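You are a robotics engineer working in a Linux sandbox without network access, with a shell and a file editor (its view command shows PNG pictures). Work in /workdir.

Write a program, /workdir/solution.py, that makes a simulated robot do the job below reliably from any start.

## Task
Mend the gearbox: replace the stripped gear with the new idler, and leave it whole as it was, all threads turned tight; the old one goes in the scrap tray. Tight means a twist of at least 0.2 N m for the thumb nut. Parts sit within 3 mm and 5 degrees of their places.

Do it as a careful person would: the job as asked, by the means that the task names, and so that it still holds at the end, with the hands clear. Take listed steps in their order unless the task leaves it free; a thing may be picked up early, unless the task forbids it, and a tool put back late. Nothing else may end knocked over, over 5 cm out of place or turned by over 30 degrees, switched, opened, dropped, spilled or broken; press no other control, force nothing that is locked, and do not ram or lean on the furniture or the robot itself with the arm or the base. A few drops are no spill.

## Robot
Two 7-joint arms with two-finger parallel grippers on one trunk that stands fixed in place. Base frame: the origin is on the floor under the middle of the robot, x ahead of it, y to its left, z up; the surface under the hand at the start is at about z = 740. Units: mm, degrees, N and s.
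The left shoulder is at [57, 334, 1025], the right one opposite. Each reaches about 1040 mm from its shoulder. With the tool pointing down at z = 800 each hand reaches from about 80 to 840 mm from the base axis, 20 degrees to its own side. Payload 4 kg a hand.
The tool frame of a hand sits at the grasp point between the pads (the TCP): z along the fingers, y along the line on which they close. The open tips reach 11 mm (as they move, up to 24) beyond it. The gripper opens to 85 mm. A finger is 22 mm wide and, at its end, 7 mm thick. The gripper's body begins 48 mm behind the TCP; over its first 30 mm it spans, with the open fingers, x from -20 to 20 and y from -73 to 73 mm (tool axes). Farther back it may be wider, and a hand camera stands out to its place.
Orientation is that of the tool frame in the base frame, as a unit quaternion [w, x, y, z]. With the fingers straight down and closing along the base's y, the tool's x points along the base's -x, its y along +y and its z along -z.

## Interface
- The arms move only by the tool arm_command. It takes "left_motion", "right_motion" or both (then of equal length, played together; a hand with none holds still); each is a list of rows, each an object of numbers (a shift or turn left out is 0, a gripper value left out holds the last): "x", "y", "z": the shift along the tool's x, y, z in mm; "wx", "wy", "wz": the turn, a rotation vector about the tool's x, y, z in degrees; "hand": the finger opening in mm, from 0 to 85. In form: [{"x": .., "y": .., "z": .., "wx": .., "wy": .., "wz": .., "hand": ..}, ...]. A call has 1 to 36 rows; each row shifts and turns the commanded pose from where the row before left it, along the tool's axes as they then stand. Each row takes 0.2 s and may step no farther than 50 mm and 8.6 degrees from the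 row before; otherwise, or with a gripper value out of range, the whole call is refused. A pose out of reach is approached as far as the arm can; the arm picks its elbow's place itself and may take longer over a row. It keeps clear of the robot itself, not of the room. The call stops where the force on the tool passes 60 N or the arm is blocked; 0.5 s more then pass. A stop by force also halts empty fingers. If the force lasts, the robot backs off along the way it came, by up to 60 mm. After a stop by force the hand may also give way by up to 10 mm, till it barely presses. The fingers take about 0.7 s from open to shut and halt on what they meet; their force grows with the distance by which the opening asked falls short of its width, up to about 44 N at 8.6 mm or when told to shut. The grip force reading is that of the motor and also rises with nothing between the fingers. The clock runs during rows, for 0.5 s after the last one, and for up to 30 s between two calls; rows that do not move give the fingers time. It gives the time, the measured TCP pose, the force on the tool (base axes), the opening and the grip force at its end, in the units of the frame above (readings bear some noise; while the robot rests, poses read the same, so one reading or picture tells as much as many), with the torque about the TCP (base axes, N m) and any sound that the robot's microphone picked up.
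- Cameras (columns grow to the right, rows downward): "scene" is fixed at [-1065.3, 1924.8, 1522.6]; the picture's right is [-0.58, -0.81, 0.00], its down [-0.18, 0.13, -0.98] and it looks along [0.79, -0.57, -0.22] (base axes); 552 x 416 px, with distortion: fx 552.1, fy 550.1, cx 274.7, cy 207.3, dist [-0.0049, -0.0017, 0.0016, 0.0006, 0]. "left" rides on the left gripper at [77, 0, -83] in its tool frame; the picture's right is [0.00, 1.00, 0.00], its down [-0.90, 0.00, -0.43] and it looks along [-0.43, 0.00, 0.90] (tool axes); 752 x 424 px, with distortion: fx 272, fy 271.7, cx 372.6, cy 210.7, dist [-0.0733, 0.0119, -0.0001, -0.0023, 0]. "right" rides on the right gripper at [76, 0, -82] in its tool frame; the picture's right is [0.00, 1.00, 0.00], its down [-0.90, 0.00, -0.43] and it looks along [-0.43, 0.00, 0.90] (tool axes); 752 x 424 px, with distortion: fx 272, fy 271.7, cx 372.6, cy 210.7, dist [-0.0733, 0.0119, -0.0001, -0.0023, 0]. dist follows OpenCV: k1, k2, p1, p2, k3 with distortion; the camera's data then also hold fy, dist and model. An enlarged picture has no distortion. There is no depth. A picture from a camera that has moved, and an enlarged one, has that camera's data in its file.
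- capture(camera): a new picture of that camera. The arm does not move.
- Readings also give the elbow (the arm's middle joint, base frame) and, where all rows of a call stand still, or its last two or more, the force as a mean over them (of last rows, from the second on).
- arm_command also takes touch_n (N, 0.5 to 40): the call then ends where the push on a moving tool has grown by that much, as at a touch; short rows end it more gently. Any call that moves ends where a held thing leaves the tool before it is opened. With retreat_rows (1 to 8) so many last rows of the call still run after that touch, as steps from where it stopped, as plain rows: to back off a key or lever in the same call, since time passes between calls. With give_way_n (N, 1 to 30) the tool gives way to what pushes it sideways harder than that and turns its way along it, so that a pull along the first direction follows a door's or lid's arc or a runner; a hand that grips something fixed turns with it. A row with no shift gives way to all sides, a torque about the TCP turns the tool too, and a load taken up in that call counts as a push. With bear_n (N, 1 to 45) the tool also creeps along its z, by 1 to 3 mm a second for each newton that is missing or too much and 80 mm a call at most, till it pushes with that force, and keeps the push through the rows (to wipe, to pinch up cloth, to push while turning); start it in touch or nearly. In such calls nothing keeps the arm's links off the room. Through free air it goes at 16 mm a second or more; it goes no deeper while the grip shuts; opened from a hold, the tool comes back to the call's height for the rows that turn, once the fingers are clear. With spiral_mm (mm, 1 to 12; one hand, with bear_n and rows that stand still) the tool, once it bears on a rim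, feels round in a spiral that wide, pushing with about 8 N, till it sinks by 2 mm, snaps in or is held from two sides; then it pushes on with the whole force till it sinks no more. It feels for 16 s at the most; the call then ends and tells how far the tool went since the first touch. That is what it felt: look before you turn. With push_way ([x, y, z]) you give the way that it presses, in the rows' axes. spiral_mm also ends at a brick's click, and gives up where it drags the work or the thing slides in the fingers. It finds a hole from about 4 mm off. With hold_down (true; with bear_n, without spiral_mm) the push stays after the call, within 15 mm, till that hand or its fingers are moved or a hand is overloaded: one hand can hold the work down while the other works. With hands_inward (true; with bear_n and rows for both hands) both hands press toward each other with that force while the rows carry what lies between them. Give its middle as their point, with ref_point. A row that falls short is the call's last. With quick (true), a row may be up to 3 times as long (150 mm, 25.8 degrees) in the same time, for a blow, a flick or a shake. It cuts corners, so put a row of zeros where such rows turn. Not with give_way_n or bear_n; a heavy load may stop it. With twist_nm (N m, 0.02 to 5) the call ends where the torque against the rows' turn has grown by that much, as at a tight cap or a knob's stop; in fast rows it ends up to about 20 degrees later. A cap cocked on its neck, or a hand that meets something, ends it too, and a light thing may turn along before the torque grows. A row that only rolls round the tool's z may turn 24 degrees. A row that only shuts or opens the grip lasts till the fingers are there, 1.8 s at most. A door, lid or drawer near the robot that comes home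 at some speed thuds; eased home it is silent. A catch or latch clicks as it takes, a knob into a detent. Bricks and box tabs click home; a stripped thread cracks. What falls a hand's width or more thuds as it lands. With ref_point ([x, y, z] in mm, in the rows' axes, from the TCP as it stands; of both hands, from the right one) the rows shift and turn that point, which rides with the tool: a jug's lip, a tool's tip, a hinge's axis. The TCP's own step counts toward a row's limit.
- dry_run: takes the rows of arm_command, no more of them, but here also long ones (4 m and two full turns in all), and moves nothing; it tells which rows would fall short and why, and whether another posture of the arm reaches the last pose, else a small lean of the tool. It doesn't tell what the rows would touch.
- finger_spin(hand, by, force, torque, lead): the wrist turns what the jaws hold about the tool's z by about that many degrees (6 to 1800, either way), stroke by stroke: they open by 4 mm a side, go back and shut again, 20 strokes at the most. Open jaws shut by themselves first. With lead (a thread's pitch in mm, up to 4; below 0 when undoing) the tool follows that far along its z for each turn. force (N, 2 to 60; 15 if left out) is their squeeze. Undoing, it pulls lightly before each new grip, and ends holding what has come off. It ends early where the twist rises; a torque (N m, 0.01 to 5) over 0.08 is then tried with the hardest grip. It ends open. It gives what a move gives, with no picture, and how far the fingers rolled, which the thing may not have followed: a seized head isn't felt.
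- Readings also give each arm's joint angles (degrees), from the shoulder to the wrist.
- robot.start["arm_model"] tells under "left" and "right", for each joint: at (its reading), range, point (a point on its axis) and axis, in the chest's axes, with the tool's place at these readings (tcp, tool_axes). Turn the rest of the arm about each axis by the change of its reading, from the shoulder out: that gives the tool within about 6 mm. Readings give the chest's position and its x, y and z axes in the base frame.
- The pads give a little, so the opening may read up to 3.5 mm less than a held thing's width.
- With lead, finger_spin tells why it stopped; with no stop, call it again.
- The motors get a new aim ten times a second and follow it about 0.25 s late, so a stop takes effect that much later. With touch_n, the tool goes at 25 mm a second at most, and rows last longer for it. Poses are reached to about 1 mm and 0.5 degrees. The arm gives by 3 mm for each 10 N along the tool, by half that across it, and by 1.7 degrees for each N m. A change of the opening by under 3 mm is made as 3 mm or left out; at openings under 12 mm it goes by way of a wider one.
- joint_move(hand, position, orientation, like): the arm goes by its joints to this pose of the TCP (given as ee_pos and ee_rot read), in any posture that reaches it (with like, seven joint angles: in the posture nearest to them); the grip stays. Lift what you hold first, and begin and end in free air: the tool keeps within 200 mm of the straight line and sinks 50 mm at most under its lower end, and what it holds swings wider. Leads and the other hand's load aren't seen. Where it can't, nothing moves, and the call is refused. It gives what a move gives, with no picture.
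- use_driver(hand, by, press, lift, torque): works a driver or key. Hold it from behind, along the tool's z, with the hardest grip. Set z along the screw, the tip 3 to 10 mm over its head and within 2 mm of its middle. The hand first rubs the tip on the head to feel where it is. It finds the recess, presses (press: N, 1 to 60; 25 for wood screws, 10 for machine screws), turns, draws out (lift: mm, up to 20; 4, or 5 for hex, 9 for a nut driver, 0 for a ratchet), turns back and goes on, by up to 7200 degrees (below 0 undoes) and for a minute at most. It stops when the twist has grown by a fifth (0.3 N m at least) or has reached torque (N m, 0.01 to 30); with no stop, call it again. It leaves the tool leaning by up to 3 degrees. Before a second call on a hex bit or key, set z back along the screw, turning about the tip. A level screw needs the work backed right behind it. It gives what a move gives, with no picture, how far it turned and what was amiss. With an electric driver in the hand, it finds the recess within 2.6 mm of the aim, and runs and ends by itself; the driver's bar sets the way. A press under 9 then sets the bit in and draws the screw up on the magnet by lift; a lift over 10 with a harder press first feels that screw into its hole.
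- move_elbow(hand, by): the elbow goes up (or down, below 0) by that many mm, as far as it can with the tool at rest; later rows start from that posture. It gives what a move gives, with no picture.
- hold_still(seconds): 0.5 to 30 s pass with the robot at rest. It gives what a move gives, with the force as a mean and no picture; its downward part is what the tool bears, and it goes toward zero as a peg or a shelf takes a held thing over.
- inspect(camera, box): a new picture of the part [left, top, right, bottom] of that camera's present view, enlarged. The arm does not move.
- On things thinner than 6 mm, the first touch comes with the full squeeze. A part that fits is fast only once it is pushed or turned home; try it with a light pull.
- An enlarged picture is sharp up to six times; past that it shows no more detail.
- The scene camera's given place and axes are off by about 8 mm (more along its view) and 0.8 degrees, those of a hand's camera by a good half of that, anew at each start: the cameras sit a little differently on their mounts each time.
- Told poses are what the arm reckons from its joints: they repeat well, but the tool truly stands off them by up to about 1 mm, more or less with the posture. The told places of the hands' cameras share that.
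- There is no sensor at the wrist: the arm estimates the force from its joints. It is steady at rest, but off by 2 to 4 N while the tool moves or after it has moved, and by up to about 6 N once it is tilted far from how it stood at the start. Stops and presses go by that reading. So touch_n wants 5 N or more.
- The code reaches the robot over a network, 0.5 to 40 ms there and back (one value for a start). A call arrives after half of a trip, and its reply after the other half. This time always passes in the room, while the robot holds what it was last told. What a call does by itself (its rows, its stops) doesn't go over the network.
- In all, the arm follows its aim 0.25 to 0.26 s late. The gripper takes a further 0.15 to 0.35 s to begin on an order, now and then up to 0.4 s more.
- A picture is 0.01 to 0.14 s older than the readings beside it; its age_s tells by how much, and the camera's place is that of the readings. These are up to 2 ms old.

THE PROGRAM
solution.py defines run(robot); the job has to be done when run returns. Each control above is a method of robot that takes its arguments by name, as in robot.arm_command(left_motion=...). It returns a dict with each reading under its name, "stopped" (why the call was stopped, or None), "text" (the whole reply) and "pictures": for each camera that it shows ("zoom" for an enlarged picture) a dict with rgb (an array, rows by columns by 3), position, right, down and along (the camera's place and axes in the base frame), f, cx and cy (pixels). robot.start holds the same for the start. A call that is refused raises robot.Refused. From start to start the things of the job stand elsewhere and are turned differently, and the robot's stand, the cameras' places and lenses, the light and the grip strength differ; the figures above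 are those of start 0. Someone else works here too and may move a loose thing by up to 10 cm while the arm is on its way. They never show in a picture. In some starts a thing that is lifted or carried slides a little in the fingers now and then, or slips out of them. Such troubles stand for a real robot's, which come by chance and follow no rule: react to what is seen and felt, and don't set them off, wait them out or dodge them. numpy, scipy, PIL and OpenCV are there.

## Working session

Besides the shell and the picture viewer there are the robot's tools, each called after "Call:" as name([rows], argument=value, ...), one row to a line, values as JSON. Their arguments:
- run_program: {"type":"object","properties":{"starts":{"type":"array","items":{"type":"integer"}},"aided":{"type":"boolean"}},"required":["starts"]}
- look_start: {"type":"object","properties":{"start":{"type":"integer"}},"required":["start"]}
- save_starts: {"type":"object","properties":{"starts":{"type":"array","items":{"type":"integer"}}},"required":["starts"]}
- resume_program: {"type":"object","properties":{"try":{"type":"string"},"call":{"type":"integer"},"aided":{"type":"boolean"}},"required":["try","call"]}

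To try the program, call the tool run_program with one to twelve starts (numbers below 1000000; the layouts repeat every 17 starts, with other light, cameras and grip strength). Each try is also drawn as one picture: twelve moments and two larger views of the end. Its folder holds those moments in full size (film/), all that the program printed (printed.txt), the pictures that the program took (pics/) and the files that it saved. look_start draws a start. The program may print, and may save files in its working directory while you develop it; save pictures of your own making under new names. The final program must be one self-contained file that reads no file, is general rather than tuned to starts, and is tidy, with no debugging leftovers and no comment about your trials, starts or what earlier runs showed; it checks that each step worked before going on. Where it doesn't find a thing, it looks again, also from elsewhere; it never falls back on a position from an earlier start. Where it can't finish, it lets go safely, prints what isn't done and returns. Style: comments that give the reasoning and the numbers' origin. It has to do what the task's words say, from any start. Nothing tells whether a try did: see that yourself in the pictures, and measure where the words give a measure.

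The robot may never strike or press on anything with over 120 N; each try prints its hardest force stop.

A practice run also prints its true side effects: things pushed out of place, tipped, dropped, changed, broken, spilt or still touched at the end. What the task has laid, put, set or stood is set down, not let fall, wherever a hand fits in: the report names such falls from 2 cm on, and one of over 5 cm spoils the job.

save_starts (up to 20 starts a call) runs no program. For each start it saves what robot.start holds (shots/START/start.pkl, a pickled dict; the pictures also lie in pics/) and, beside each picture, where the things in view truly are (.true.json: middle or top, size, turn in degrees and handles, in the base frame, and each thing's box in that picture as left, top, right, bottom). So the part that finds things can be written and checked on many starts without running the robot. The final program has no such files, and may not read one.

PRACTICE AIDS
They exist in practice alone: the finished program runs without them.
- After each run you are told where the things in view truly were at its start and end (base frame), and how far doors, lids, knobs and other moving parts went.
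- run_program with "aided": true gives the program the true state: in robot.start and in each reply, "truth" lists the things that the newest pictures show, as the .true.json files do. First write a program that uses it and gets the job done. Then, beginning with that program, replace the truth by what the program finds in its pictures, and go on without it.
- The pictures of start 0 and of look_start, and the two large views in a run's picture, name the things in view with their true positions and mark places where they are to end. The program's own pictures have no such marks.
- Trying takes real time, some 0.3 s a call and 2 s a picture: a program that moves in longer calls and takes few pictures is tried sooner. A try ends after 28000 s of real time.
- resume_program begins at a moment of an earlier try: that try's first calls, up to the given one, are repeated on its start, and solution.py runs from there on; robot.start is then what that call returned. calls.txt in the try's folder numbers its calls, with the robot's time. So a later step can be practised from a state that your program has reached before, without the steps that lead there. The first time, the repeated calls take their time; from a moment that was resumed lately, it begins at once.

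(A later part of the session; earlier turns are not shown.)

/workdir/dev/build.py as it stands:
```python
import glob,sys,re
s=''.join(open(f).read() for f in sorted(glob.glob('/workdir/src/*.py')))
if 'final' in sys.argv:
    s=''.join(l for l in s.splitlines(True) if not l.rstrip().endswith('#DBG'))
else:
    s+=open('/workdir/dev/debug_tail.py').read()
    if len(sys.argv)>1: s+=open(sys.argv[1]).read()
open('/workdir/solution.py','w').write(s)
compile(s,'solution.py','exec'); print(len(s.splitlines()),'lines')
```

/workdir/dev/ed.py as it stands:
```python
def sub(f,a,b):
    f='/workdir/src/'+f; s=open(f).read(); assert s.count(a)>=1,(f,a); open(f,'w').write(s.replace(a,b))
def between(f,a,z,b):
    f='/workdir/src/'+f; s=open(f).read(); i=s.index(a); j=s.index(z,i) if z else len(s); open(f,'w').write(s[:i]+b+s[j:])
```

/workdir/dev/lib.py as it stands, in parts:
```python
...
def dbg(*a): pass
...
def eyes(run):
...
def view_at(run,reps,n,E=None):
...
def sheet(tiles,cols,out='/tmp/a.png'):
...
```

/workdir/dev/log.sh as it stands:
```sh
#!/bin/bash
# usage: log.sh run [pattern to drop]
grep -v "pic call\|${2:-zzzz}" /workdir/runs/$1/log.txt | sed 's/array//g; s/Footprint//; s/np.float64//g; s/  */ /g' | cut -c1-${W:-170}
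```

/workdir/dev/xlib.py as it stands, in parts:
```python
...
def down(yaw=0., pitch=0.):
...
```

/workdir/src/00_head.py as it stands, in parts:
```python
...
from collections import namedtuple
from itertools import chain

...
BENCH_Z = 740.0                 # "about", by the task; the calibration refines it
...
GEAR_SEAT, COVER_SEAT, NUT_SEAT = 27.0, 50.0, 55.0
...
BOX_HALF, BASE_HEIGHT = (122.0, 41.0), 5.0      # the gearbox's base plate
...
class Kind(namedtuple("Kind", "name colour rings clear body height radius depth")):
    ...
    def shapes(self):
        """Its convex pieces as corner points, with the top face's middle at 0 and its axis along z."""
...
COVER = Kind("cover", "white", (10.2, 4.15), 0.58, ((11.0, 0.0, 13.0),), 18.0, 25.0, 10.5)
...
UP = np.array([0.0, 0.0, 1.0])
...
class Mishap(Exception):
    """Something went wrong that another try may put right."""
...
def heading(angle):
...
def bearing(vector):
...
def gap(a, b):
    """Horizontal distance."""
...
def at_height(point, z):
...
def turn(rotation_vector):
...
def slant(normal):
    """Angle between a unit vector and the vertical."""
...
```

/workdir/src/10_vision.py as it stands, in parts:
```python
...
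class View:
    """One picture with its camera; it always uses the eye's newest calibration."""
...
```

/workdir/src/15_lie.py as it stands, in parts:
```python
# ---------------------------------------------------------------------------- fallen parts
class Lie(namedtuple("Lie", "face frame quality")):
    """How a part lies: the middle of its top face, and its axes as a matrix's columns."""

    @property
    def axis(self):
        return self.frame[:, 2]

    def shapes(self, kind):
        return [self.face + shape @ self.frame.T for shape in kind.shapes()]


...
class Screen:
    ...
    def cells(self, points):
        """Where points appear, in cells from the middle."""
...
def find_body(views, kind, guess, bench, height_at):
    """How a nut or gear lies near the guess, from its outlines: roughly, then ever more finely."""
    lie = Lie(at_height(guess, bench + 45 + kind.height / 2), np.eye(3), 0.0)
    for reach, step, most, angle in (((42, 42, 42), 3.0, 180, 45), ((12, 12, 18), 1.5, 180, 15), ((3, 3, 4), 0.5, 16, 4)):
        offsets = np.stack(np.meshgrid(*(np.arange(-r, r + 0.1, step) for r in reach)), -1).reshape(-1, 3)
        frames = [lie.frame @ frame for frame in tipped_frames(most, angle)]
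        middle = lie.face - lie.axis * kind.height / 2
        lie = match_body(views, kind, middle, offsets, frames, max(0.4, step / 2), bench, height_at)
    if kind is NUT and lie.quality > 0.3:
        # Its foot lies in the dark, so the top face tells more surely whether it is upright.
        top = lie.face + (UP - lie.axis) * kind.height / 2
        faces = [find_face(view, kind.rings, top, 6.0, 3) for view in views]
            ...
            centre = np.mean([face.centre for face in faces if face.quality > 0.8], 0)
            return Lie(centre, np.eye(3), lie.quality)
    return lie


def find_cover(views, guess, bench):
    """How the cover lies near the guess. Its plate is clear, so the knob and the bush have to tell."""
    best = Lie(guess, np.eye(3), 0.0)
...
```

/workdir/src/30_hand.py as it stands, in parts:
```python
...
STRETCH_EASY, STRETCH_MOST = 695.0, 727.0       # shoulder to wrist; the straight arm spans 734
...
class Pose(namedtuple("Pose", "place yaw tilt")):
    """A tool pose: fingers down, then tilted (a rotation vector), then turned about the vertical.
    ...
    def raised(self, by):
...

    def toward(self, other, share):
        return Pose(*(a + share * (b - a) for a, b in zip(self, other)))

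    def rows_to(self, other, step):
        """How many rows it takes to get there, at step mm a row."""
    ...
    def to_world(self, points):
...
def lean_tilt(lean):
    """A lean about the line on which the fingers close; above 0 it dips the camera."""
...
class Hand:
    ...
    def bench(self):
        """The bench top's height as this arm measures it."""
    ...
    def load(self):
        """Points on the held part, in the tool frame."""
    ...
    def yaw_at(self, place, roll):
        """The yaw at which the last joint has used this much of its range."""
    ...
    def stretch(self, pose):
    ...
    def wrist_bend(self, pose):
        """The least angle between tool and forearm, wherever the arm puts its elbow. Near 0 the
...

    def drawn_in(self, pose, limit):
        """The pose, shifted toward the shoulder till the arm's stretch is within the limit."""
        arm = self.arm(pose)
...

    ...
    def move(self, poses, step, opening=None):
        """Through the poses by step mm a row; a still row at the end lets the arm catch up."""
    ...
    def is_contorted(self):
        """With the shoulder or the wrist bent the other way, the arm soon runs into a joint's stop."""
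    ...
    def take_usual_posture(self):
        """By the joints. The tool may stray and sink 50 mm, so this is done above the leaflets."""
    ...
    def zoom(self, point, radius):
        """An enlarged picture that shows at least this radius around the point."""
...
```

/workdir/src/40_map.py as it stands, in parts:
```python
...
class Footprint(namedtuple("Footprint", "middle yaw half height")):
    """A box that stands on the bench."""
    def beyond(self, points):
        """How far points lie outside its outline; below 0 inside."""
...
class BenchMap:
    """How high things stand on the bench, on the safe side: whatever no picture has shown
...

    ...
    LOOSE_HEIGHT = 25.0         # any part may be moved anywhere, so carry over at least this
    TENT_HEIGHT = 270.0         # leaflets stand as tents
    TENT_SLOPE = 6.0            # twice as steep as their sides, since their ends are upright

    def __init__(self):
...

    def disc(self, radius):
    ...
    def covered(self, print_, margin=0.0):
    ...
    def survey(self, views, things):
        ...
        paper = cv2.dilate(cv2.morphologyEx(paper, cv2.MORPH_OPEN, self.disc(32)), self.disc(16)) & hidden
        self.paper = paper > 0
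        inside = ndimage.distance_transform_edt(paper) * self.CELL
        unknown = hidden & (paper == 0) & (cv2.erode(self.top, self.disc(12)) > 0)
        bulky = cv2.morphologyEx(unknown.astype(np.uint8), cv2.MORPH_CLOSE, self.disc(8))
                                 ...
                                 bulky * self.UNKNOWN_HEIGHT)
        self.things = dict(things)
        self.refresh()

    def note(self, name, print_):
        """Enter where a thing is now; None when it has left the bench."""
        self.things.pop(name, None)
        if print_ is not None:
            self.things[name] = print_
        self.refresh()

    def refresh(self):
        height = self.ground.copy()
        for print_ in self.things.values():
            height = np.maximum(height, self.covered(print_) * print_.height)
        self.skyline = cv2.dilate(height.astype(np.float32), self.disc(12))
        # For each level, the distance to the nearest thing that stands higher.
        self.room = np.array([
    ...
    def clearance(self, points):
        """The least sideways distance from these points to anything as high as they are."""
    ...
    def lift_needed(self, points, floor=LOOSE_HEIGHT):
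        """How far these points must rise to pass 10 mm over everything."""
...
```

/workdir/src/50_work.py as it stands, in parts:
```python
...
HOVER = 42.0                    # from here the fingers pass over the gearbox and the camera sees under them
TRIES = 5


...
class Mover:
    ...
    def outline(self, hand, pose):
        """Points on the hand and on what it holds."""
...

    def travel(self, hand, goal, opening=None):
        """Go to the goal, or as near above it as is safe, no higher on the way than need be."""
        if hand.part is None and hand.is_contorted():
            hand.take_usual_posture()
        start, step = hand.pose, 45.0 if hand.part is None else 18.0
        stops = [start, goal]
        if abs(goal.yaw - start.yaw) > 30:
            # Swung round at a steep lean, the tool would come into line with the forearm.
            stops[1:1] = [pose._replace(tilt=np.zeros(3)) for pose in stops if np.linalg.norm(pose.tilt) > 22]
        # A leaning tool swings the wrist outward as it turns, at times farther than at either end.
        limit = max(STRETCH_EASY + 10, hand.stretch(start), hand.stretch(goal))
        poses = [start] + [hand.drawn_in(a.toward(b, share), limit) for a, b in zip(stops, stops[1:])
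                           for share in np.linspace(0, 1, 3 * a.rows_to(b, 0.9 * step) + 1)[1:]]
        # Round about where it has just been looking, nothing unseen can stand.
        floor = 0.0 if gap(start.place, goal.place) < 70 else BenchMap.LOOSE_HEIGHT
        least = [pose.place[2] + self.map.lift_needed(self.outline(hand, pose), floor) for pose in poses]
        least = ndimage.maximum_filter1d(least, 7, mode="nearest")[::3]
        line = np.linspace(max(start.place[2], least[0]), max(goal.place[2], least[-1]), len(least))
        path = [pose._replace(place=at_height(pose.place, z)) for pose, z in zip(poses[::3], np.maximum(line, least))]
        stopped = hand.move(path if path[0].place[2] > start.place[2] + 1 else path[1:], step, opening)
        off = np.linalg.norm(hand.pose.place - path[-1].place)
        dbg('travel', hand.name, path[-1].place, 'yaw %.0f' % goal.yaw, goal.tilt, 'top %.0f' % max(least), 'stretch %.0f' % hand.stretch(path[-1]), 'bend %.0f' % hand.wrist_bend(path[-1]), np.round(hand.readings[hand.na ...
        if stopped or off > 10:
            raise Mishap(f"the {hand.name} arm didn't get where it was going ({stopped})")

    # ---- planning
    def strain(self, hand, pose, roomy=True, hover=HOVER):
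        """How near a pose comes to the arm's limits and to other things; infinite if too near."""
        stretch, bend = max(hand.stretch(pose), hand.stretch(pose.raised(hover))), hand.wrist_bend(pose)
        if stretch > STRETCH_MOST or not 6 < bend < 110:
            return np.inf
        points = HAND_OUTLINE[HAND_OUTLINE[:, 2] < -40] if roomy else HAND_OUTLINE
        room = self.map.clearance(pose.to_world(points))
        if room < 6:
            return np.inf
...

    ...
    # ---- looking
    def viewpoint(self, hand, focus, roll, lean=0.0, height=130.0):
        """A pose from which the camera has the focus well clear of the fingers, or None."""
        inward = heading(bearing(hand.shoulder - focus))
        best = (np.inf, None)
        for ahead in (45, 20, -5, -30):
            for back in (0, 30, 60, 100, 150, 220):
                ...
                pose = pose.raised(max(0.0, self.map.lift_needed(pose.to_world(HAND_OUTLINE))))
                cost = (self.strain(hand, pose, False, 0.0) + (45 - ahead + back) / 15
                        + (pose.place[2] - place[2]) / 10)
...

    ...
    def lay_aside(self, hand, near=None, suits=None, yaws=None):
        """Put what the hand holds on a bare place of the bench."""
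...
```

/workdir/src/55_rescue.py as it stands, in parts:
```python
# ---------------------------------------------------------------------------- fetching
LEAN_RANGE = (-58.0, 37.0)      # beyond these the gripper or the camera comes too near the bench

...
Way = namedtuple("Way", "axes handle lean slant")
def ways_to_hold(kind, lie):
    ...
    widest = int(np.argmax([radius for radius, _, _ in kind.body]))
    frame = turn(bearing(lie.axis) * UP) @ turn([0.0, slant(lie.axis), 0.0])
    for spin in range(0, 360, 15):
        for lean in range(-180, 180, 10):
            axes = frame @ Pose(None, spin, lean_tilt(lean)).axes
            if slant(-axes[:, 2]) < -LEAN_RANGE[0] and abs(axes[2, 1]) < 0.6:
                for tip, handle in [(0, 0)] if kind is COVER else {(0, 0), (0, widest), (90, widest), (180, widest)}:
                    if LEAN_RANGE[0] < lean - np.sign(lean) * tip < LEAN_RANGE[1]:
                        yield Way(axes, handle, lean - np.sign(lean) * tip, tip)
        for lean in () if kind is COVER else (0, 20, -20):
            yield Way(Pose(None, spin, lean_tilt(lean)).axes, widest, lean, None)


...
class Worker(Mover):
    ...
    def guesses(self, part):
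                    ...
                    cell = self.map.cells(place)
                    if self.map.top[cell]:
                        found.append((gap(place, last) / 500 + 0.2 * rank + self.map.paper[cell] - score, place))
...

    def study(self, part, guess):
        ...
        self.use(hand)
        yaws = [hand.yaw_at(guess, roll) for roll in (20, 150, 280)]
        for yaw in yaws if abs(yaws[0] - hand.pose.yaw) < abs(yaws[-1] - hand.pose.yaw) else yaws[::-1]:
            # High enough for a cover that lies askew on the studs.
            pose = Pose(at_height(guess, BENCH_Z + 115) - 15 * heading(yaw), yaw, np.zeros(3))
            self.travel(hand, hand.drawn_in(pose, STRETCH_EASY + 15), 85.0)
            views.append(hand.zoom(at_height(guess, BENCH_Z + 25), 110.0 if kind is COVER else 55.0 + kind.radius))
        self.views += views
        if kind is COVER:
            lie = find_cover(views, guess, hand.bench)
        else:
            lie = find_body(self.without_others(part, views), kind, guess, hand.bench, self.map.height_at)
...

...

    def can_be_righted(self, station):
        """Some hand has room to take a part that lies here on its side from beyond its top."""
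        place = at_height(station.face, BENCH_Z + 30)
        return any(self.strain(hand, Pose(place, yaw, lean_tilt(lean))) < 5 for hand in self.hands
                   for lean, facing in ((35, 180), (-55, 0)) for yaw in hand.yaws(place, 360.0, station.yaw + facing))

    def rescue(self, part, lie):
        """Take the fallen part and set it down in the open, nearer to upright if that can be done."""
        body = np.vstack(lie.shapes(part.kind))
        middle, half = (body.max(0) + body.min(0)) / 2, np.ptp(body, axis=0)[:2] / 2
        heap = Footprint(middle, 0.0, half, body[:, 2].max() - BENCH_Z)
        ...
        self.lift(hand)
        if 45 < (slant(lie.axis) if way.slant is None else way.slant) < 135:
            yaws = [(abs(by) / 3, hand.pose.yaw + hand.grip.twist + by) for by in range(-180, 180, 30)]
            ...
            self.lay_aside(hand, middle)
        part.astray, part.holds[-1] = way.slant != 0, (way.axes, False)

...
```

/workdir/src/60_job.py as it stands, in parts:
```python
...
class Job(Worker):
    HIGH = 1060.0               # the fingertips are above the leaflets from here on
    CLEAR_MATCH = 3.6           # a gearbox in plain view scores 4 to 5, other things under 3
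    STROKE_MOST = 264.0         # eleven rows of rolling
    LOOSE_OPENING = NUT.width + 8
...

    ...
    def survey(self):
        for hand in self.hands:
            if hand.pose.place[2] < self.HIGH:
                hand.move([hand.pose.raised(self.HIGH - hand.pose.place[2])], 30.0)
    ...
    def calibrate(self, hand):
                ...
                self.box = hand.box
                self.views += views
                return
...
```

```bash
cd /workdir && W=170 dev/log.sh 018_start18 "calibr\|stroke\|gearbox\|^ *[0-9]* tray\|^ *[0-9]* idler\|travel" | awk '/RECOVERED 3/{f=1} f' | head -24
```

```text
 597 RECOVERED 3
 601 DROPPED at [ 736. -119.5 830.7]
 608 candidates thumb nut 2 [(0.88, ([714., -80.])), (0.66, ([714., -80.])), (0.18, ([631., -62.])), (-0.64, ([ 908., -154.])), (-0.69, ([924., -70.]))]
 618 LIE 8 thumb nut 2 [718.5 -75.5 749.1] slant 176 az -0 q 0.88 
 618 hold cost 20.2 right handle 0 to 180 lean 0 from yaw 0 [-0. -4. 0.] open 38.0 covered 8.9
 627 rescue thumb nut 2 touched False [ 0.51 -0.3 0.14] w 25.7
 632 set down thumb nut 2 [720. -80. 759.57] above -0.3 True
 644 LIE 9 thumb nut 2 [720.2 -79. 749.1] slant 176 az -60 q 0.86 
 644 hold cost 26.0 right handle 0 to 180 lean 0 from yaw -0 [-3.46 -2. 0. ] open 38.0 covered 8.4
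 658 rescue thumb nut 2 touched False [-0.71 0.1 0.17] w 26.1
 663 set down thumb nut 2 [720. -80. 759.57] above -0.3 True
 675 LIE 10 thumb nut 2 [720.1 -78.8 750.1] slant 172 az -45 q 0.85 | err [-1. 1. 1.] tilt 180
 675 hold cost 28.8 right handle 0 to 180 lean 0 from yaw 0 [-5.66 -5.66 0. ] open 38.0 covered 7.9
 690 rescue thumb nut 2 touched False [-0.09 -0.19 0.42] w 26.1
 694 set down thumb nut 2 [720. -80. 759.57] above 1.3 True
 706 LIE 11 thumb nut 2 [721. -80.6 749.1] slant 176 az 0 q 0.85 
 706 hold cost 32.2 right handle 0 to 180 lean 0 from yaw -0 [ 0. -4. 0.] open 38.0 covered 8.9
 721 rescue thumb nut 2 touched False [-0.14 -0.14 0.04] w 25.7
 725 set down thumb nut 2 [720. -80. 759.57] above -0.2 True
 737 LIE 12 thumb nut 2 [720.1 -79. 749.6] slant 176 az -60 q 0.84 
 737 hold cost 38.0 right handle 0 to 180 lean 0 from yaw 0 [-3.46 -2. 0. ] open 38.0 covered 8.4
 752 rescue thumb nut 2 touched False [0.46 0.49 0.77] w 26.1
 756 set down thumb nut 2 [720. -80. 759.57] above -0.2 True
 769 LIE 13 thumb nut 2 [720.4 -78.1 749.1] slant 176 az -60 q 0.88 
```

```bash
cd /workdir && ls shots | head -50 | tr '\n' ' '; python3 - <<'E'
import json,glob,os
for s in sorted(map(int,os.listdir('/workdir/shots')))[:17]:
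    seen={}
    for f in glob.glob(f'/workdir/shots/{s}/pics/*.true.json'):
        d=json.load(open(f)); d=d if isinstance(d,list) else d.get('things',d)
        for t in d:
            if t['name'] in('leaflet','gearbox cover'): seen[t['name']]=t
    l=seen.get('leaflet'); c=seen.get('gearbox cover')
    print(s,s%17,c and (c['centre'],c.get('yaw',c.get('turn'))), l and {k:v for k,v in l.items() if k not in('box','name')})
E
python3 - <<'E'
import cv2,numpy as np
a=cv2.imread('/workdir/runs/018_start25/map.png'); 
import glob
fs=sorted(glob.glob('/workdir/runs/018_start25/pics/*.png'))[:8]; print(fs)
ims=[cv2.resize(cv2.imread(f),(470,265)) for f in fs[:6]]
top=np.vstack([np.hstack(ims[:3]),np.hstack(ims[3:6])])
a=cv2.resize(a,None,fx=1410/a.shape[1]*0.6,fy=1410/a.shape[1]*0.6); b=np.zeros((a.shape[0],1410,3),np.uint8); b[:,:a.shape[1]]=a
cv2.imwrite('/tmp/a.png',np.vstack([top,b]))
E
```

```text
0 1 10 100 101 102 103 104 105 106 107 108 109 11 110 111 112 113 114 115 116 117 118 12 13 14 15 16 18 2 3 4 5 6 7 8 9 0 0 ([630.0, 65.0, 799.0], -90.0) {'centre': [898.0, -7.0, 873.0], 'size': [420.0, 193.0, 265.0], 'yaw': -75.0, 'tilt': 0, 'foot_top_z': [740.0, 1005.0]}
1 1 ([630.0, -35.0, 799.0], -90.0) None
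2 2 ([630.0, 65.0, 799.0], -90.0) {'centre': [796.0, 142.0, 873.0], 'size': [420.0, 193.0, 265.0], 'yaw': -87.0, 'tilt': 0, 'foot_top_z': [740.0, 1005.0]}
3 3 ([680.0, 65.0, 799.0], -90.0) None
4 4 ([680.0, 65.0, 799.0], -90.0) None
5 5 ([630.0, -35.0, 799.0], -90.0) None
6 6 ([630.0, 65.0, 799.0], -90.0) None
7 7 ([630.0, -85.0, 799.0], -90.0) None
8 8 ([615.0, 70.0, 799.0], -180.0) {'centre': [624.0, -259.0, 873.0], 'size': [420.0, 193.0, 265.0], 'yaw': 178.0, 'tilt': 0, 'foot_top_z': [740.0, 1005.0]}
9 9 ([630.0, -85.0, 799.0], -90.0) None
10 10 ([680.0, 115.0, 799.0], -90.0) None
11 11 ([630.0, -35.0, 799.0], -90.0) None
12 12 ([630.0, 65.0, 799.0], -90.0) {'centre': [888.0, 111.0, 873.0], 'size': [420.0, 193.0, 265.0], 'yaw': -74.0, 'tilt': 0, 'foot_top_z': [740.0, 1005.0]}
13 13 ([630.0, 15.0, 799.0], -90.0) {'centre': [852.0, 97.0, 873.0], 'size': [420.0, 193.0, 265.0], 'yaw': -99.0, 'tilt': 0, 'foot_top_z': [740.0, 1005.0]}
14 14 ([630.0, 15.0, 799.0], -90.0) None
15 15 ([615.0, -30.0, 799.0], -180.0) {'centre': [560.0, -338.0, 873.0], 'size': [420.0, 193.0, 265.0], 'yaw': 171.0, 'tilt': 0, 'foot_top_z': [740.0, 1005.0]}
16 16 ([680.0, 15.0, 799.0], -90.0) None
['/workdir/runs/018_start25/pics/000_left.png', '/workdir/runs/018_start25/pics/000_right.png', '/workdir/runs/018_start25/pics/000_scene.png', '/workdir/runs/018_start25/pics/004_right.png', '/workdir/runs/018_start25/pics/006_right.png', '/workdir/runs/018_start25/pics/009_right.png', '/workdir/runs/018_start25/pics/011_right.png', '/workdir/runs/018_start25/pics/013_right.png']
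```

View /tmp/a.png

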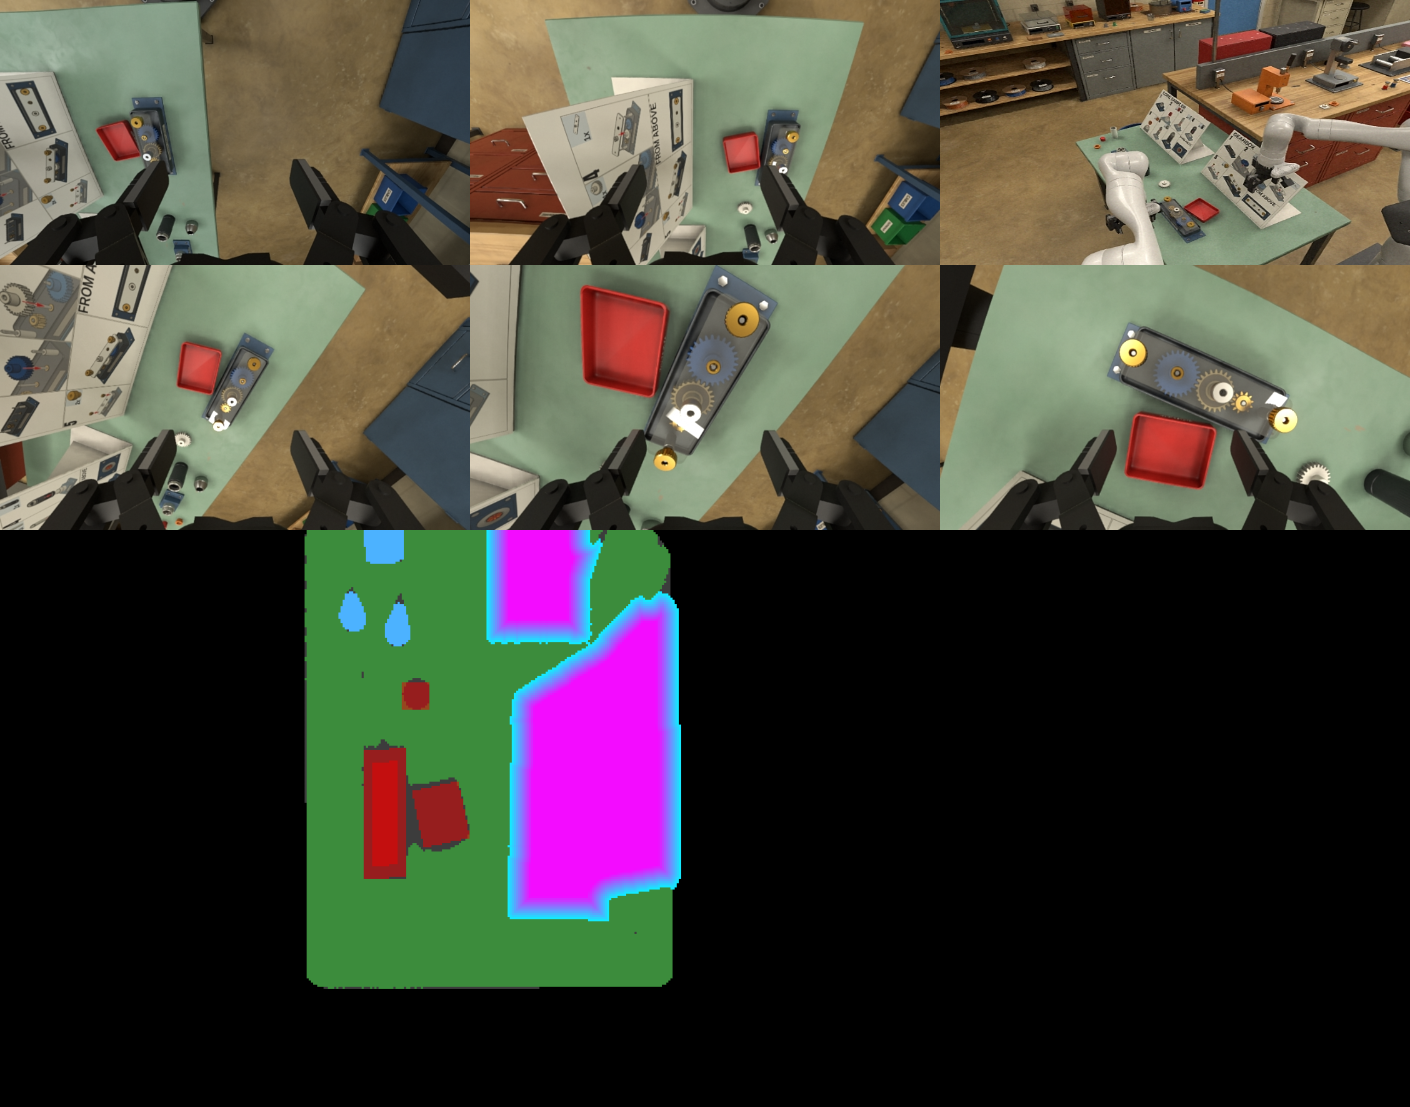

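```bash
cd /workdir && cat > /tmp/e.py <<'E'
exec(open('/workdir/dev/ed.py').read())
sub('40_map.py','''    TENT_HEIGHT = 270.0         # leaflets stand as tents
    TENT_SLOPE = 6.0            # twice as steep as their sides, since their ends are upright
''','''    LEAFLET_HEIGHT = 270.0
    LEAFLET_SLOPE = 4.0         # twice as steep as they lean back
''')
sub('40_map.py','TENT_HEIGHT','LEAFLET_HEIGHT')
sub('40_map.py','''        inside = ndimage.distance_transform_edt(paper) * self.CELL
''','')
sub('40_map.py','''        self.ground = np.maximum(np.minimum(self.TENT_SLOPE * inside, self.LEAFLET_HEIGHT),
                                 bulky * self.UNKNOWN_HEIGHT)
        self.things = dict(things)
        self.refresh()
''','''        self.things = dict(things)
        self.ground = np.maximum(self.leaflets(), bulky * self.UNKNOWN_HEIGHT)
        self.refresh()

    def leaflets(self):
        """The leaflets' heights. They face the gearbox and lean away from it, but their ends and
        backs are upright, and there they get a margin of 16 mm."""
        if "gearbox" not in self.things:
            return self.paper * self.LEAFLET_HEIGHT
        forward = self.things["gearbox"].middle - self.points
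        forward /= np.linalg.norm(forward, axis=-1, keepdims=True) + 1e-6
        steps = np.arange(0, 16 + self.LEAFLET_HEIGHT / self.LEAFLET_SLOPE, self.CELL)
        behind_foot = np.cumprod([self.paper[self.cells(self.points + step * forward)] for step in steps], 0).sum(0)
        height = np.clip(self.LEAFLET_SLOPE * (behind_foot * self.CELL - 16), 0, self.LEAFLET_HEIGHT)
        return cv2.dilate(height, self.disc(16))
''')
between('50_work.py','    def travel(self','    # ---- planning','''    def travel(self, hand, goal, opening=None):
        """Go to the goal, or as near above it as is safe. A part is carried slowly and no higher
        than need be; an empty hand that has far to go goes over everything."""
        if hand.part is None and hand.is_contorted():
            hand.take_usual_posture()
        start, step = hand.pose, 35.0 if hand.part is None else 18.0
        distance = gap(start.place, goal.place)
        # Round about where it has just been looking, nothing unseen can stand.
        floor = 0.0 if distance < 70 else BenchMap.LOOSE_HEIGHT

        def lowest(pose):
            return pose.place[2] + self.map.lift_needed(self.outline(hand, pose), floor)

        ends = [pose.at_least(lowest(pose)) for pose in (start, goal)]
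        ways = [pose.at_least(HIGH) for pose in ends] if hand.part is None and distance > 250 else ends
        if abs(goal.yaw - start.yaw) > 30:
            # Swung round at a steep lean, the tool would come into line with the forearm.
            ways = [pose._replace(tilt=np.zeros(3)) if np.linalg.norm(pose.tilt) > 22 else pose for pose in ways]
        stops = [ends[0], *(way for way, end in zip(ways, ends) if way is not end), ends[1]]
        # Rising, or turning with a lean, may take the wrist farther out than it is at either end.
        limit = min(max(STRETCH_EASY + 10, *map(hand.stretch, ends)), STRETCH_MOST)
        poses = ends[:1] + [hand.drawn_in(a.toward(b, share), limit) for a, b in zip(stops, stops[1:])
                            for share in np.linspace(0, 1, 3 * a.rows_to(b, 0.9 * step) + 1)[1:]]
        least = ndimage.maximum_filter1d([lowest(pose) for pose in poses], 7, mode="nearest")
        path = [pose.at_least(z) for pose, z in zip(poses[::3], least[::3])]
        stopped = hand.move(path if path[0].place[2] > start.place[2] + 1 else path[1:], step, opening)
        off = np.linalg.norm(hand.pose.place - path[-1].place)
        dbg('travel', hand.name, path[-1].place, 'yaw %.0f' % goal.yaw, goal.tilt, 'top %.0f' % max(least), 'stretch %.0f' % hand.stretch(path[-1]), 'bend %.0f' % hand.wrist_bend(path[-1]), np.round(hand.readings[hand.name + '_joint angles'][4:]), 'off %.1f' % off, stopped or '')  #DBG
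        if stopped or off > 10:
            raise Mishap(f"the {hand.name} arm didn't get where it was going ({stopped})")

''')
sub('30_hand.py','''    def toward(self''','''    def at_least(self, z):
        return self if self.place[2] >= z else self._replace(place=at_height(self.place, z))

    def toward(self''')
sub('50_work.py','TRIES = 5\n','HIGH = 1060.0                   # the fingertips are above the leaflets from here on\nTRIES = 5\n')
sub('60_job.py','    HIGH = 1060.0               # the fingertips are above the leaflets from here on\n','')
sub('60_job.py','self.HIGH','HIGH')
sub('60_job.py','''            if hand.pose.place[2] < HIGH:
                hand.move([hand.pose.raised(HIGH - hand.pose.place[2])], 30.0)
''','''            hand.move([hand.pose.at_least(HIGH)], 30.0)
''')
sub('50_work.py','''        room = self.map.clearance(pose.to_world(points))
''','''        room = self.map.clearance(np.vstack([pose.to_world(points), hand.forearm_outline(pose)]))
''')
sub('30_hand.py','''    def drawn_in(self''','''    def forearm_outline(self, pose):
        """Points that the forearm stays above, with the elbow swung to either side."""
        arm = self.arm(pose)
        return np.array([self.shoulder + share * arm + side * heading(bearing(arm) + 90)
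                         for share in (0.5, 0.7, 0.9) for side in (-90, 0, 90)])

    def drawn_in(self''')
sub('50_work.py','''    def viewpoint(self, hand, focus, roll, lean=0.0, height=130.0):
        """A pose from which the camera has the focus well clear of the fingers, or None."""''','''    def viewpoint(self, hand, focus, roll, lean=0.0, height=130.0, past=45):
        """A pose from which the camera has the focus well clear of the fingers, or None. If it can,
        the tool stands that far past the focus; the less, the more the camera sees it from the side."""''')
sub('50_work.py','for ahead in (45, 20, -5, -30):','for ahead in (45, 15, -15, -40):')
sub('50_work.py','(45 - ahead + back) / 15','(abs(past - ahead) + back) / 15')
between('55_rescue.py','        yaws = [hand.yaw_at(guess, roll) for roll in (20, 150, 280)]','        self.views += views','''        # High enough for a cover that lies askew on the studs.
        poses = list(filter(None, (self.viewpoint(hand, guess, roll, 0.0, 115.0, -15) for roll in (20, 150, 280))))
        if len(poses) < 2:
            return None
        for pose in sorted(poses, key=lambda pose: pose.yaw, reverse=hand.pose.yaw > hand.yaw_at(guess, 150)):
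            self.travel(hand, pose, 85.0)
            views.append(hand.zoom(at_height(guess, BENCH_Z + 25), 110.0 if kind is COVER else 55.0 + kind.radius))
''')
sub('55_rescue.py','if self.map.top[cell]:','if self.map.top[cell] and self.map.ground[cell] < 150:')
between('55_rescue.py','LEAN_RANGE = ','# A way','''# The tool's leans for setting a part down. The two at the ends are a quarter turn apart; beyond
# them the gripper or the camera comes too near the bench.
REST_LEANS = (-56, -48, -40, -30, -20, -10, 0, 10, 20, 28, 34)
NUT_SLANTS = (58.0, 90.0, 180.0)    # how a fallen nut comes to rest: on both rims, on its side, on its top

''')
between('55_rescue.py','    frame = turn(bearing(lie.axis)','        for lean in () if kind','''    frame = turn(bearing(lie.axis) * UP) @ turn([0.0, slant(lie.axis), 0.0])
    ends = [(0, 0)] if kind is COVER else {(0, 0), *((tip, widest) for tip in (0, 90, -90, 180))}
    for spin in range(0, 360, 15):
        for lean, (tip, handle) in product(REST_LEANS, ends):
            axes = frame @ Pose(None, spin, lean_tilt(lean + tip)).axes
            if slant(-axes[:, 2]) < 2 - REST_LEANS[0] and abs(axes[2, 1]) < 0.6:
                yield Way(axes, handle, lean, abs(tip))
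''')
sub('00_head.py','from itertools import chain','from itertools import chain, product')
between('55_rescue.py','    def can_be_righted','    def rescue','''    def can_be_righted(self, station):
        """Some hand has room to give a part here a quarter turn: one on its side is taken from
        beyond its top, one that is upside down from anywhere."""
        place = at_height(station.face, BENCH_Z + 30)
        period, yaw = (30.0, 0.0) if station.yaw is None else (360.0, station.yaw)
        return any(self.strain(hand, Pose(place, side, lean_tilt(lean))) < 2 for hand in self.hands
                   for lean, facing in ((REST_LEANS[-1], 180), (REST_LEANS[0], 0))
                   for side in hand.yaws(place, period, yaw + facing))

''')
between('55_rescue.py','        if 45 < (slant(lie.axis) if way','        part.astray, part.holds[-1]','''        left = slant(lie.axis) if way.slant is None else way.slant
        # If it can't be turned where it lay, it has to go somewhere else.
        away = 40.0 * len(part.holds) ** 0.5 if left > slant(lie.axis) - 30 else 0.0
        yaws = [(abs(by) / 3, hand.pose.yaw + hand.grip.twist + by) for by in range(-180, 180, 30)]
        self.lay_aside(hand, middle,
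                       lambda station: left < 20 or (gap(station.face, middle) >= away and self.can_be_righted(station)),
                       yaws if 20 < left < 160 else None)
''')
sub('15_lie.py','''            return Lie(centre, np.eye(3), lie.quality)
''','''            return Lie(centre, np.eye(3), lie.quality)
        for rest in NUT_SLANTS:
            if abs(slant(lie.axis) - rest) < 13 and np.vstack(lie.shapes(kind))[:, 2].min() < bench + 4:
                frame = turn(bearing(lie.axis) * UP) @ turn([0.0, rest, 0.0])
                return Lie(top + (frame[:, 2] - UP) * kind.height / 2, frame, lie.quality)
''')
sub('55_rescue.py','''NUT_SLANTS = (58.0, 90.0, 180.0)    # how a fallen nut comes to rest: on both rims, on its side, on its top
''','')
sub('15_lie.py','''class Lie(''','''NUT_SLANTS = (58.0, 90.0, 180.0)    # how a fallen nut comes to rest: on both rims, on its side, on its top


class Lie(''')
E
python3 /tmp/e.py; python3 dev/build.py dev/drop_nut.py; cat > /tmp/m.py <<'E'
exec(open('/workdir/dev/lib.py').read())
tiles=[]
for run in ('013_start8','013_start15','012_start2','014_start13','012_start0','014_start12'):
    start,reps=load(run); E=eyes(run); box=E['left'][1]
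    V=[View(start['pictures'][h],E[h][0]) for h in E]+[view_at(run,reps,n+1,E) for n,r in enumerate(reps[:45]) if r[0]=='capture']
    m=BenchMap(); t0=time.time(); m.survey(V,{"gearbox": Footprint(box.middle, box.yaw, BOX_HALF, GEAR_SEAT + 3)}); print(time.time()-t0)
    h=m.ground; im=np.zeros(h.shape+(3,),np.uint8); im[m.top>0]=60; im[m.bare]=(60,140,60)
    im[h>0]=np.stack([h*0+255,255-h*.9,h*.9],-1)[h>0].astype(np.uint8)
    im[m.covered(m.things['gearbox'])]=(0,0,200)
    s=int(run.split('start')[1])
    for f in glob.glob(f'/workdir/shots/{s}/pics/*.true.json'):
        d=json.load(open(f)); d=d if isinstance(d,list) else d.get('things',d)
        for t in d:
            if t['name']=='leaflet': im[np.abs(Footprint(np.array(t['centre']),t['yaw'],(210,96.5),0).beyond(m.points))<2.5]=255
    tiles.append(im[::-1,::-1].copy())
sheet(tiles,3)
E
python3 /tmp/m.py
```

```text
2148 lines
0.6264450550079346
0.4444427490234375
0.44989585876464844
0.465587854385376
0.4675869941711426
0.4539947509765625
```

View /tmp/a.png

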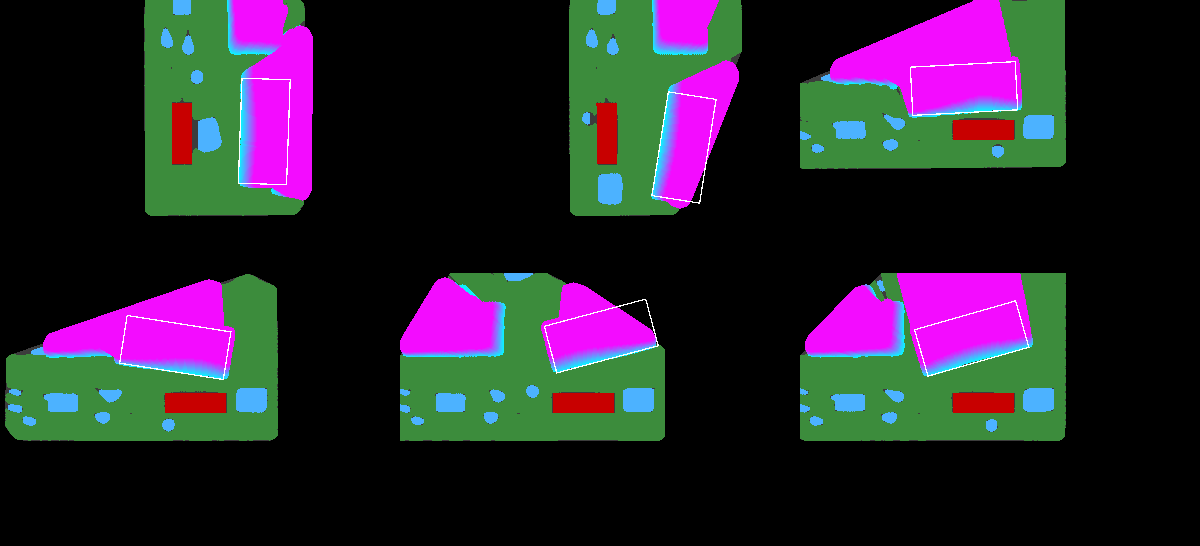

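```bash
cd /workdir && cat > /tmp/e.py <<'E'
exec(open('/workdir/dev/ed.py').read())
sub('40_map.py','''        self.paper = paper > 0
''','''        # A leaflet may hide a corner of the bench, and stand on it.
        self.paper = (paper > 0) | (cv2.dilate(paper, self.disc(80)) > self.top)
''')
E
python3 /tmp/e.py; python3 dev/build.py dev/drop_nut.py; python3 /tmp/m.py >/dev/null
```

```text
2149 lines
```

Call:
run_program(starts=[18,22,25,32,29], aided=true)

```text
start 18: the program ran to its end; ended at 441 s after 201 calls; force stops 0; side effects: none; picture: runs/019_start18/film.png
truly, at the start (base frame, mm): output gear middle [630.0, -72.0, 778.0], turned -90.0 degrees; idler middle [724.0, 111.0, 751.0], turned -145.0 degrees; gearbox cover middle [630.0, -35.0, 799.0], turned -90.0 degrees; thumb nut middle [630.0, 49.0, 805.0], turned -90.0 degrees; thumb nut middle [630.0, -119.0, 805.0], turned -90.0 degrees; stripped gear middle [630.0, -21.0, 778.0], turned -83.0 degrees; steer scrap top [640.0, -255.0, 744.0], turned -90.0 degrees; drive shoe middle [570.0, 335.0, 759.0], turned -90.0 degrees; sampler barrel middle [655.0, 305.0, 780.0], turned -90.0 degrees; scrap tray middle [640.0, -255.0, 752.0], turned -90.0 degrees
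truly, at the end (base frame, mm): output gear middle [630.0, -72.0, 778.0], turned -90.0 degrees; idler middle [724.0, 111.0, 751.0], turned -145.0 degrees; gearbox cover middle [630.0, -35.0, 799.0], turned -90.0 degrees; thumb nut middle [630.0, 49.0, 805.0], turned -84.0 degrees; thumb nut middle [732.0, -163.0, 749.0], turned -155.0 degrees; stripped gear middle [630.0, -21.0, 778.0], turned -82.0 degrees; steer scrap top [640.0, -255.0, 744.0], turned -90.0 degrees; scrap tray middle [640.0, -255.0, 752.0], turned -90.0 degrees; leaflet middle [922.0, -68.0, 873.0], turned -85.0 degrees; drive shoe middle [570.0, 335.0, 759.0], turned -90.0 degrees; sampler barrel middle [655.0, 305.0, 780.0], turned -90.0 degrees
ok 0; ok 1; ok 2; Trying again: the right arm didn't get where it was going (None).
ok 3; ok 4; time 441.1 calls 201 cpu 23

start 22: the program ran to its end; ended at 579 s after 256 calls; force stops 0; side effects: none; picture: runs/019_start22/film.png
truly, at the start (base frame, mm): output gear middle [630.0, -72.0, 778.0], turned -90.0 degrees; idler middle [725.0, -50.0, 751.0], turned 11.0 degrees; gearbox cover middle [630.0, -35.0, 799.0], turned -90.0 degrees; thumb nut middle [630.0, 49.0, 805.0], turned -90.0 degrees; thumb nut middle [630.0, -119.0, 805.0], turned -90.0 degrees; stripped gear middle [630.0, -22.0, 778.0], turned -83.0 degrees; steer scrap top [640.0, -255.0, 744.0], turned -90.0 degrees; drive shoe middle [570.0, 335.0, 759.0], turned -90.0 degrees; sampler barrel middle [655.0, 305.0, 780.0], turned -90.0 degrees; scrap tray middle [640.0, -255.0, 752.0], turned -90.0 degrees
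truly, at the end (base frame, mm): output gear middle [630.0, -72.0, 778.0], turned -90.0 degrees; idler middle [725.0, -50.0, 751.0], turned 11.0 degrees; gearbox cover middle [630.0, -35.0, 799.0], turned -90.0 degrees; thumb nut middle [588.0, 160.0, 749.0], turned 161.0 degrees; thumb nut middle [630.0, -119.0, 805.0], turned -90.0 degrees; stripped gear middle [630.0, -22.0, 778.0], turned -83.0 degrees; steer scrap top [640.0, -255.0, 744.0], turned -90.0 degrees; sampler barrel middle [655.0, 305.0, 780.0], turned -90.0 degrees; drive shoe middle [570.0, 335.0, 759.0], turned -90.0 degrees; leaflet middle [956.0, -9.0, 873.0], turned -78.0 degrees; scrap tray middle [640.0, -255.0, 752.0], turned -90.0 degrees
Trying again: the thumb nut slipped out of the fingers.
ok 0; Trying again: the thumb nut slipped out of the fingers.
ok 1; ok 2; ok 3; ok 4; time 579.4 calls 256 cpu 31

start 25: the program ran to its end; ended at 500 s after 230 calls; force stops 0; side effects: none; picture: runs/019_start25/film.png
truly, at the start (base frame, mm): output gear middle [578.0, 70.0, 778.0], turned 180.0 degrees; idler middle [837.0, 10.0, 751.0], turned 63.0 degrees; gearbox cover middle [615.0, 70.0, 799.0], turned 180.0 degrees; thumb nut middle [699.0, 70.0, 805.0], turned -180.0 degrees; thumb nut middle [531.0, 70.0, 805.0], turned -180.0 degrees; stripped gear middle [629.0, 70.0, 778.0], turned -173.0 degrees; steer scrap top [611.0, -28.0, 744.0], turned -167.0 degrees; leaflet middle [624.0, -260.0, 873.0], turned 178.0 degrees; scrap tray middle [611.0, -28.0, 752.0], turned -167.0 degrees
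truly, at the end (base frame, mm): output gear middle [578.0, 70.0, 778.0], turned 180.0 degrees; idler middle [837.0, 10.0, 751.0], turned 63.0 degrees; gearbox cover middle [615.0, 70.0, 799.0], turned 180.0 degrees; thumb nut middle [699.0, 70.0, 805.0], turned -180.0 degrees; thumb nut middle [348.0, -183.0, 749.0], turned -63.0 degrees; stripped gear middle [629.0, 70.0, 778.0], turned -173.0 degrees; steer scrap top [611.0, -28.0, 744.0], turned -167.0 degrees; scrap tray middle [611.0, -28.0, 752.0], turned -167.0 degrees; leaflet middle [624.0, -260.0, 873.0], turned 178.0 degrees
ok 0; ok 1; ok 2; Trying again: the left arm didn't get where it was going (None).
While setting it down: the left arm didn't get where it was going (None).
Trying again: the left arm didn't get where it was going (None).
While setting it down: the left arm didn't get where it was going (None).
Trying again: the left arm didn't get where it was going (None).
While setting it down: the left arm didn't get where it was going (None).
Trying again: the left arm didn't get where it was going (None).
While setting it down: the left arm didn't get where it was going (None).
Trying again: the left arm didn't get where it was going (None).
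While setting it down: the left arm didn't get where it was going (None).
FAILED it went wrong too often
While setting it down: the left arm didn't get where it was going (None).
While clearing up: the left arm didn't get where it was going (None).
time 499.8 calls 230 cpu 28

start 32: the program ran to its end; ended at 514 s after 210 calls; force stops 0; side effects: none; picture: runs/019_start32/film.png
truly, at the start (base frame, mm): output gear middle [578.0, -30.0, 778.0], turned 180.0 degrees; idler middle [676.0, 44.0, 751.0], turned -18.0 degrees; gearbox cover middle [615.0, -30.0, 799.0], turned 180.0 degrees; thumb nut middle [699.0, -30.0, 805.0], turned -180.0 degrees; thumb nut middle [531.0, -30.0, 805.0], turned -180.0 degrees; stripped gear middle [629.0, -30.0, 778.0], turned -173.0 degrees; steer scrap top [395.0, -40.0, 744.0], turned -180.0 degrees; leaflet middle [560.0, -338.0, 873.0], turned 171.0 degrees; scrap tray middle [395.0, -40.0, 752.0], turned -180.0 degrees
truly, at the end (base frame, mm): output gear middle [578.0, -30.0, 778.0], turned 180.0 degrees; idler middle [676.0, 44.0, 751.0], turned -18.0 degrees; gearbox cover middle [615.0, -30.0, 799.0], turned -180.0 degrees; thumb nut middle [699.0, -30.0, 805.0], turned -180.0 degrees; thumb nut middle [398.0, -152.0, 753.0], turned -1.0 degrees; stripped gear middle [629.0, -30.0, 778.0], turned -173.0 degrees; steer scrap top [391.0, -40.0, 744.0], turned 178.0 degrees; leaflet middle [560.0, -338.0, 873.0], turned 171.0 degrees
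Trying again: the thumb nut slipped out of the fingers.
ok 0; ok 1; Trying again: the thumb nut slipped out of the fingers.
solution.py:748: RuntimeWarning: invalid value encountered in arccos
  return float(np.degrees(np.arccos(arm @ pose.axes[:, 2] / stretch) - np.arccos(min(forearm, 1.0))))
FAILED there is no free place for the thumb nut 2
time 514.2 calls 210 cpu 26

start 29: the program ran to its end; ended at 592 s after 255 calls; force stops 0; side effects: none; picture: runs/019_start29/film.png
truly, at the start (base frame, mm): output gear middle [630.0, 28.0, 778.0], turned -90.0 degrees; idler middle [539.0, 32.0, 751.0], turned 149.0 degrees; gearbox cover middle [630.0, 65.0, 799.0], turned -90.0 degrees; thumb nut middle [630.0, 149.0, 805.0], turned -90.0 degrees; thumb nut middle [630.0, -19.0, 805.0], turned -90.0 degrees; stripped gear middle [630.0, 78.0, 778.0], turned -83.0 degrees; steer scrap top [640.0, -155.0, 744.0], turned -90.0 degrees; drive shoe middle [570.0, 435.0, 759.0], turned -90.0 degrees; sampler barrel middle [655.0, 405.0, 780.0], turned -90.0 degrees; scrap tray middle [640.0, -155.0, 752.0], turned -90.0 degrees
truly, at the end (base frame, mm): output gear middle [630.0, 28.0, 778.0], turned -90.0 degrees; idler middle [539.0, 32.0, 751.0], turned 149.0 degrees; gearbox cover middle [630.0, 65.0, 799.0], turned -90.0 degrees; thumb nut middle [611.0, 256.0, 749.0], turned 38.0 degrees; thumb nut middle [630.0, -19.0, 805.0], turned -90.0 degrees; stripped gear middle [630.0, 78.0, 778.0], turned -83.0 degrees; steer scrap top [640.0, -155.0, 744.0], turned -90.0 degrees; sampler barrel middle [655.0, 405.0, 780.0], turned -90.0 degrees; drive shoe middle [570.0, 435.0, 759.0], turned -90.0 degrees; leaflet middle [888.0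, 111.0, 873.0], turned -74.0 degrees; scrap tray middle [640.0, -155.0, 752.0], turned -90.0 degrees
ok 0; ok 1; ok 2; ok 3; ok 4; time 591.7 calls 255 cpu 36
```

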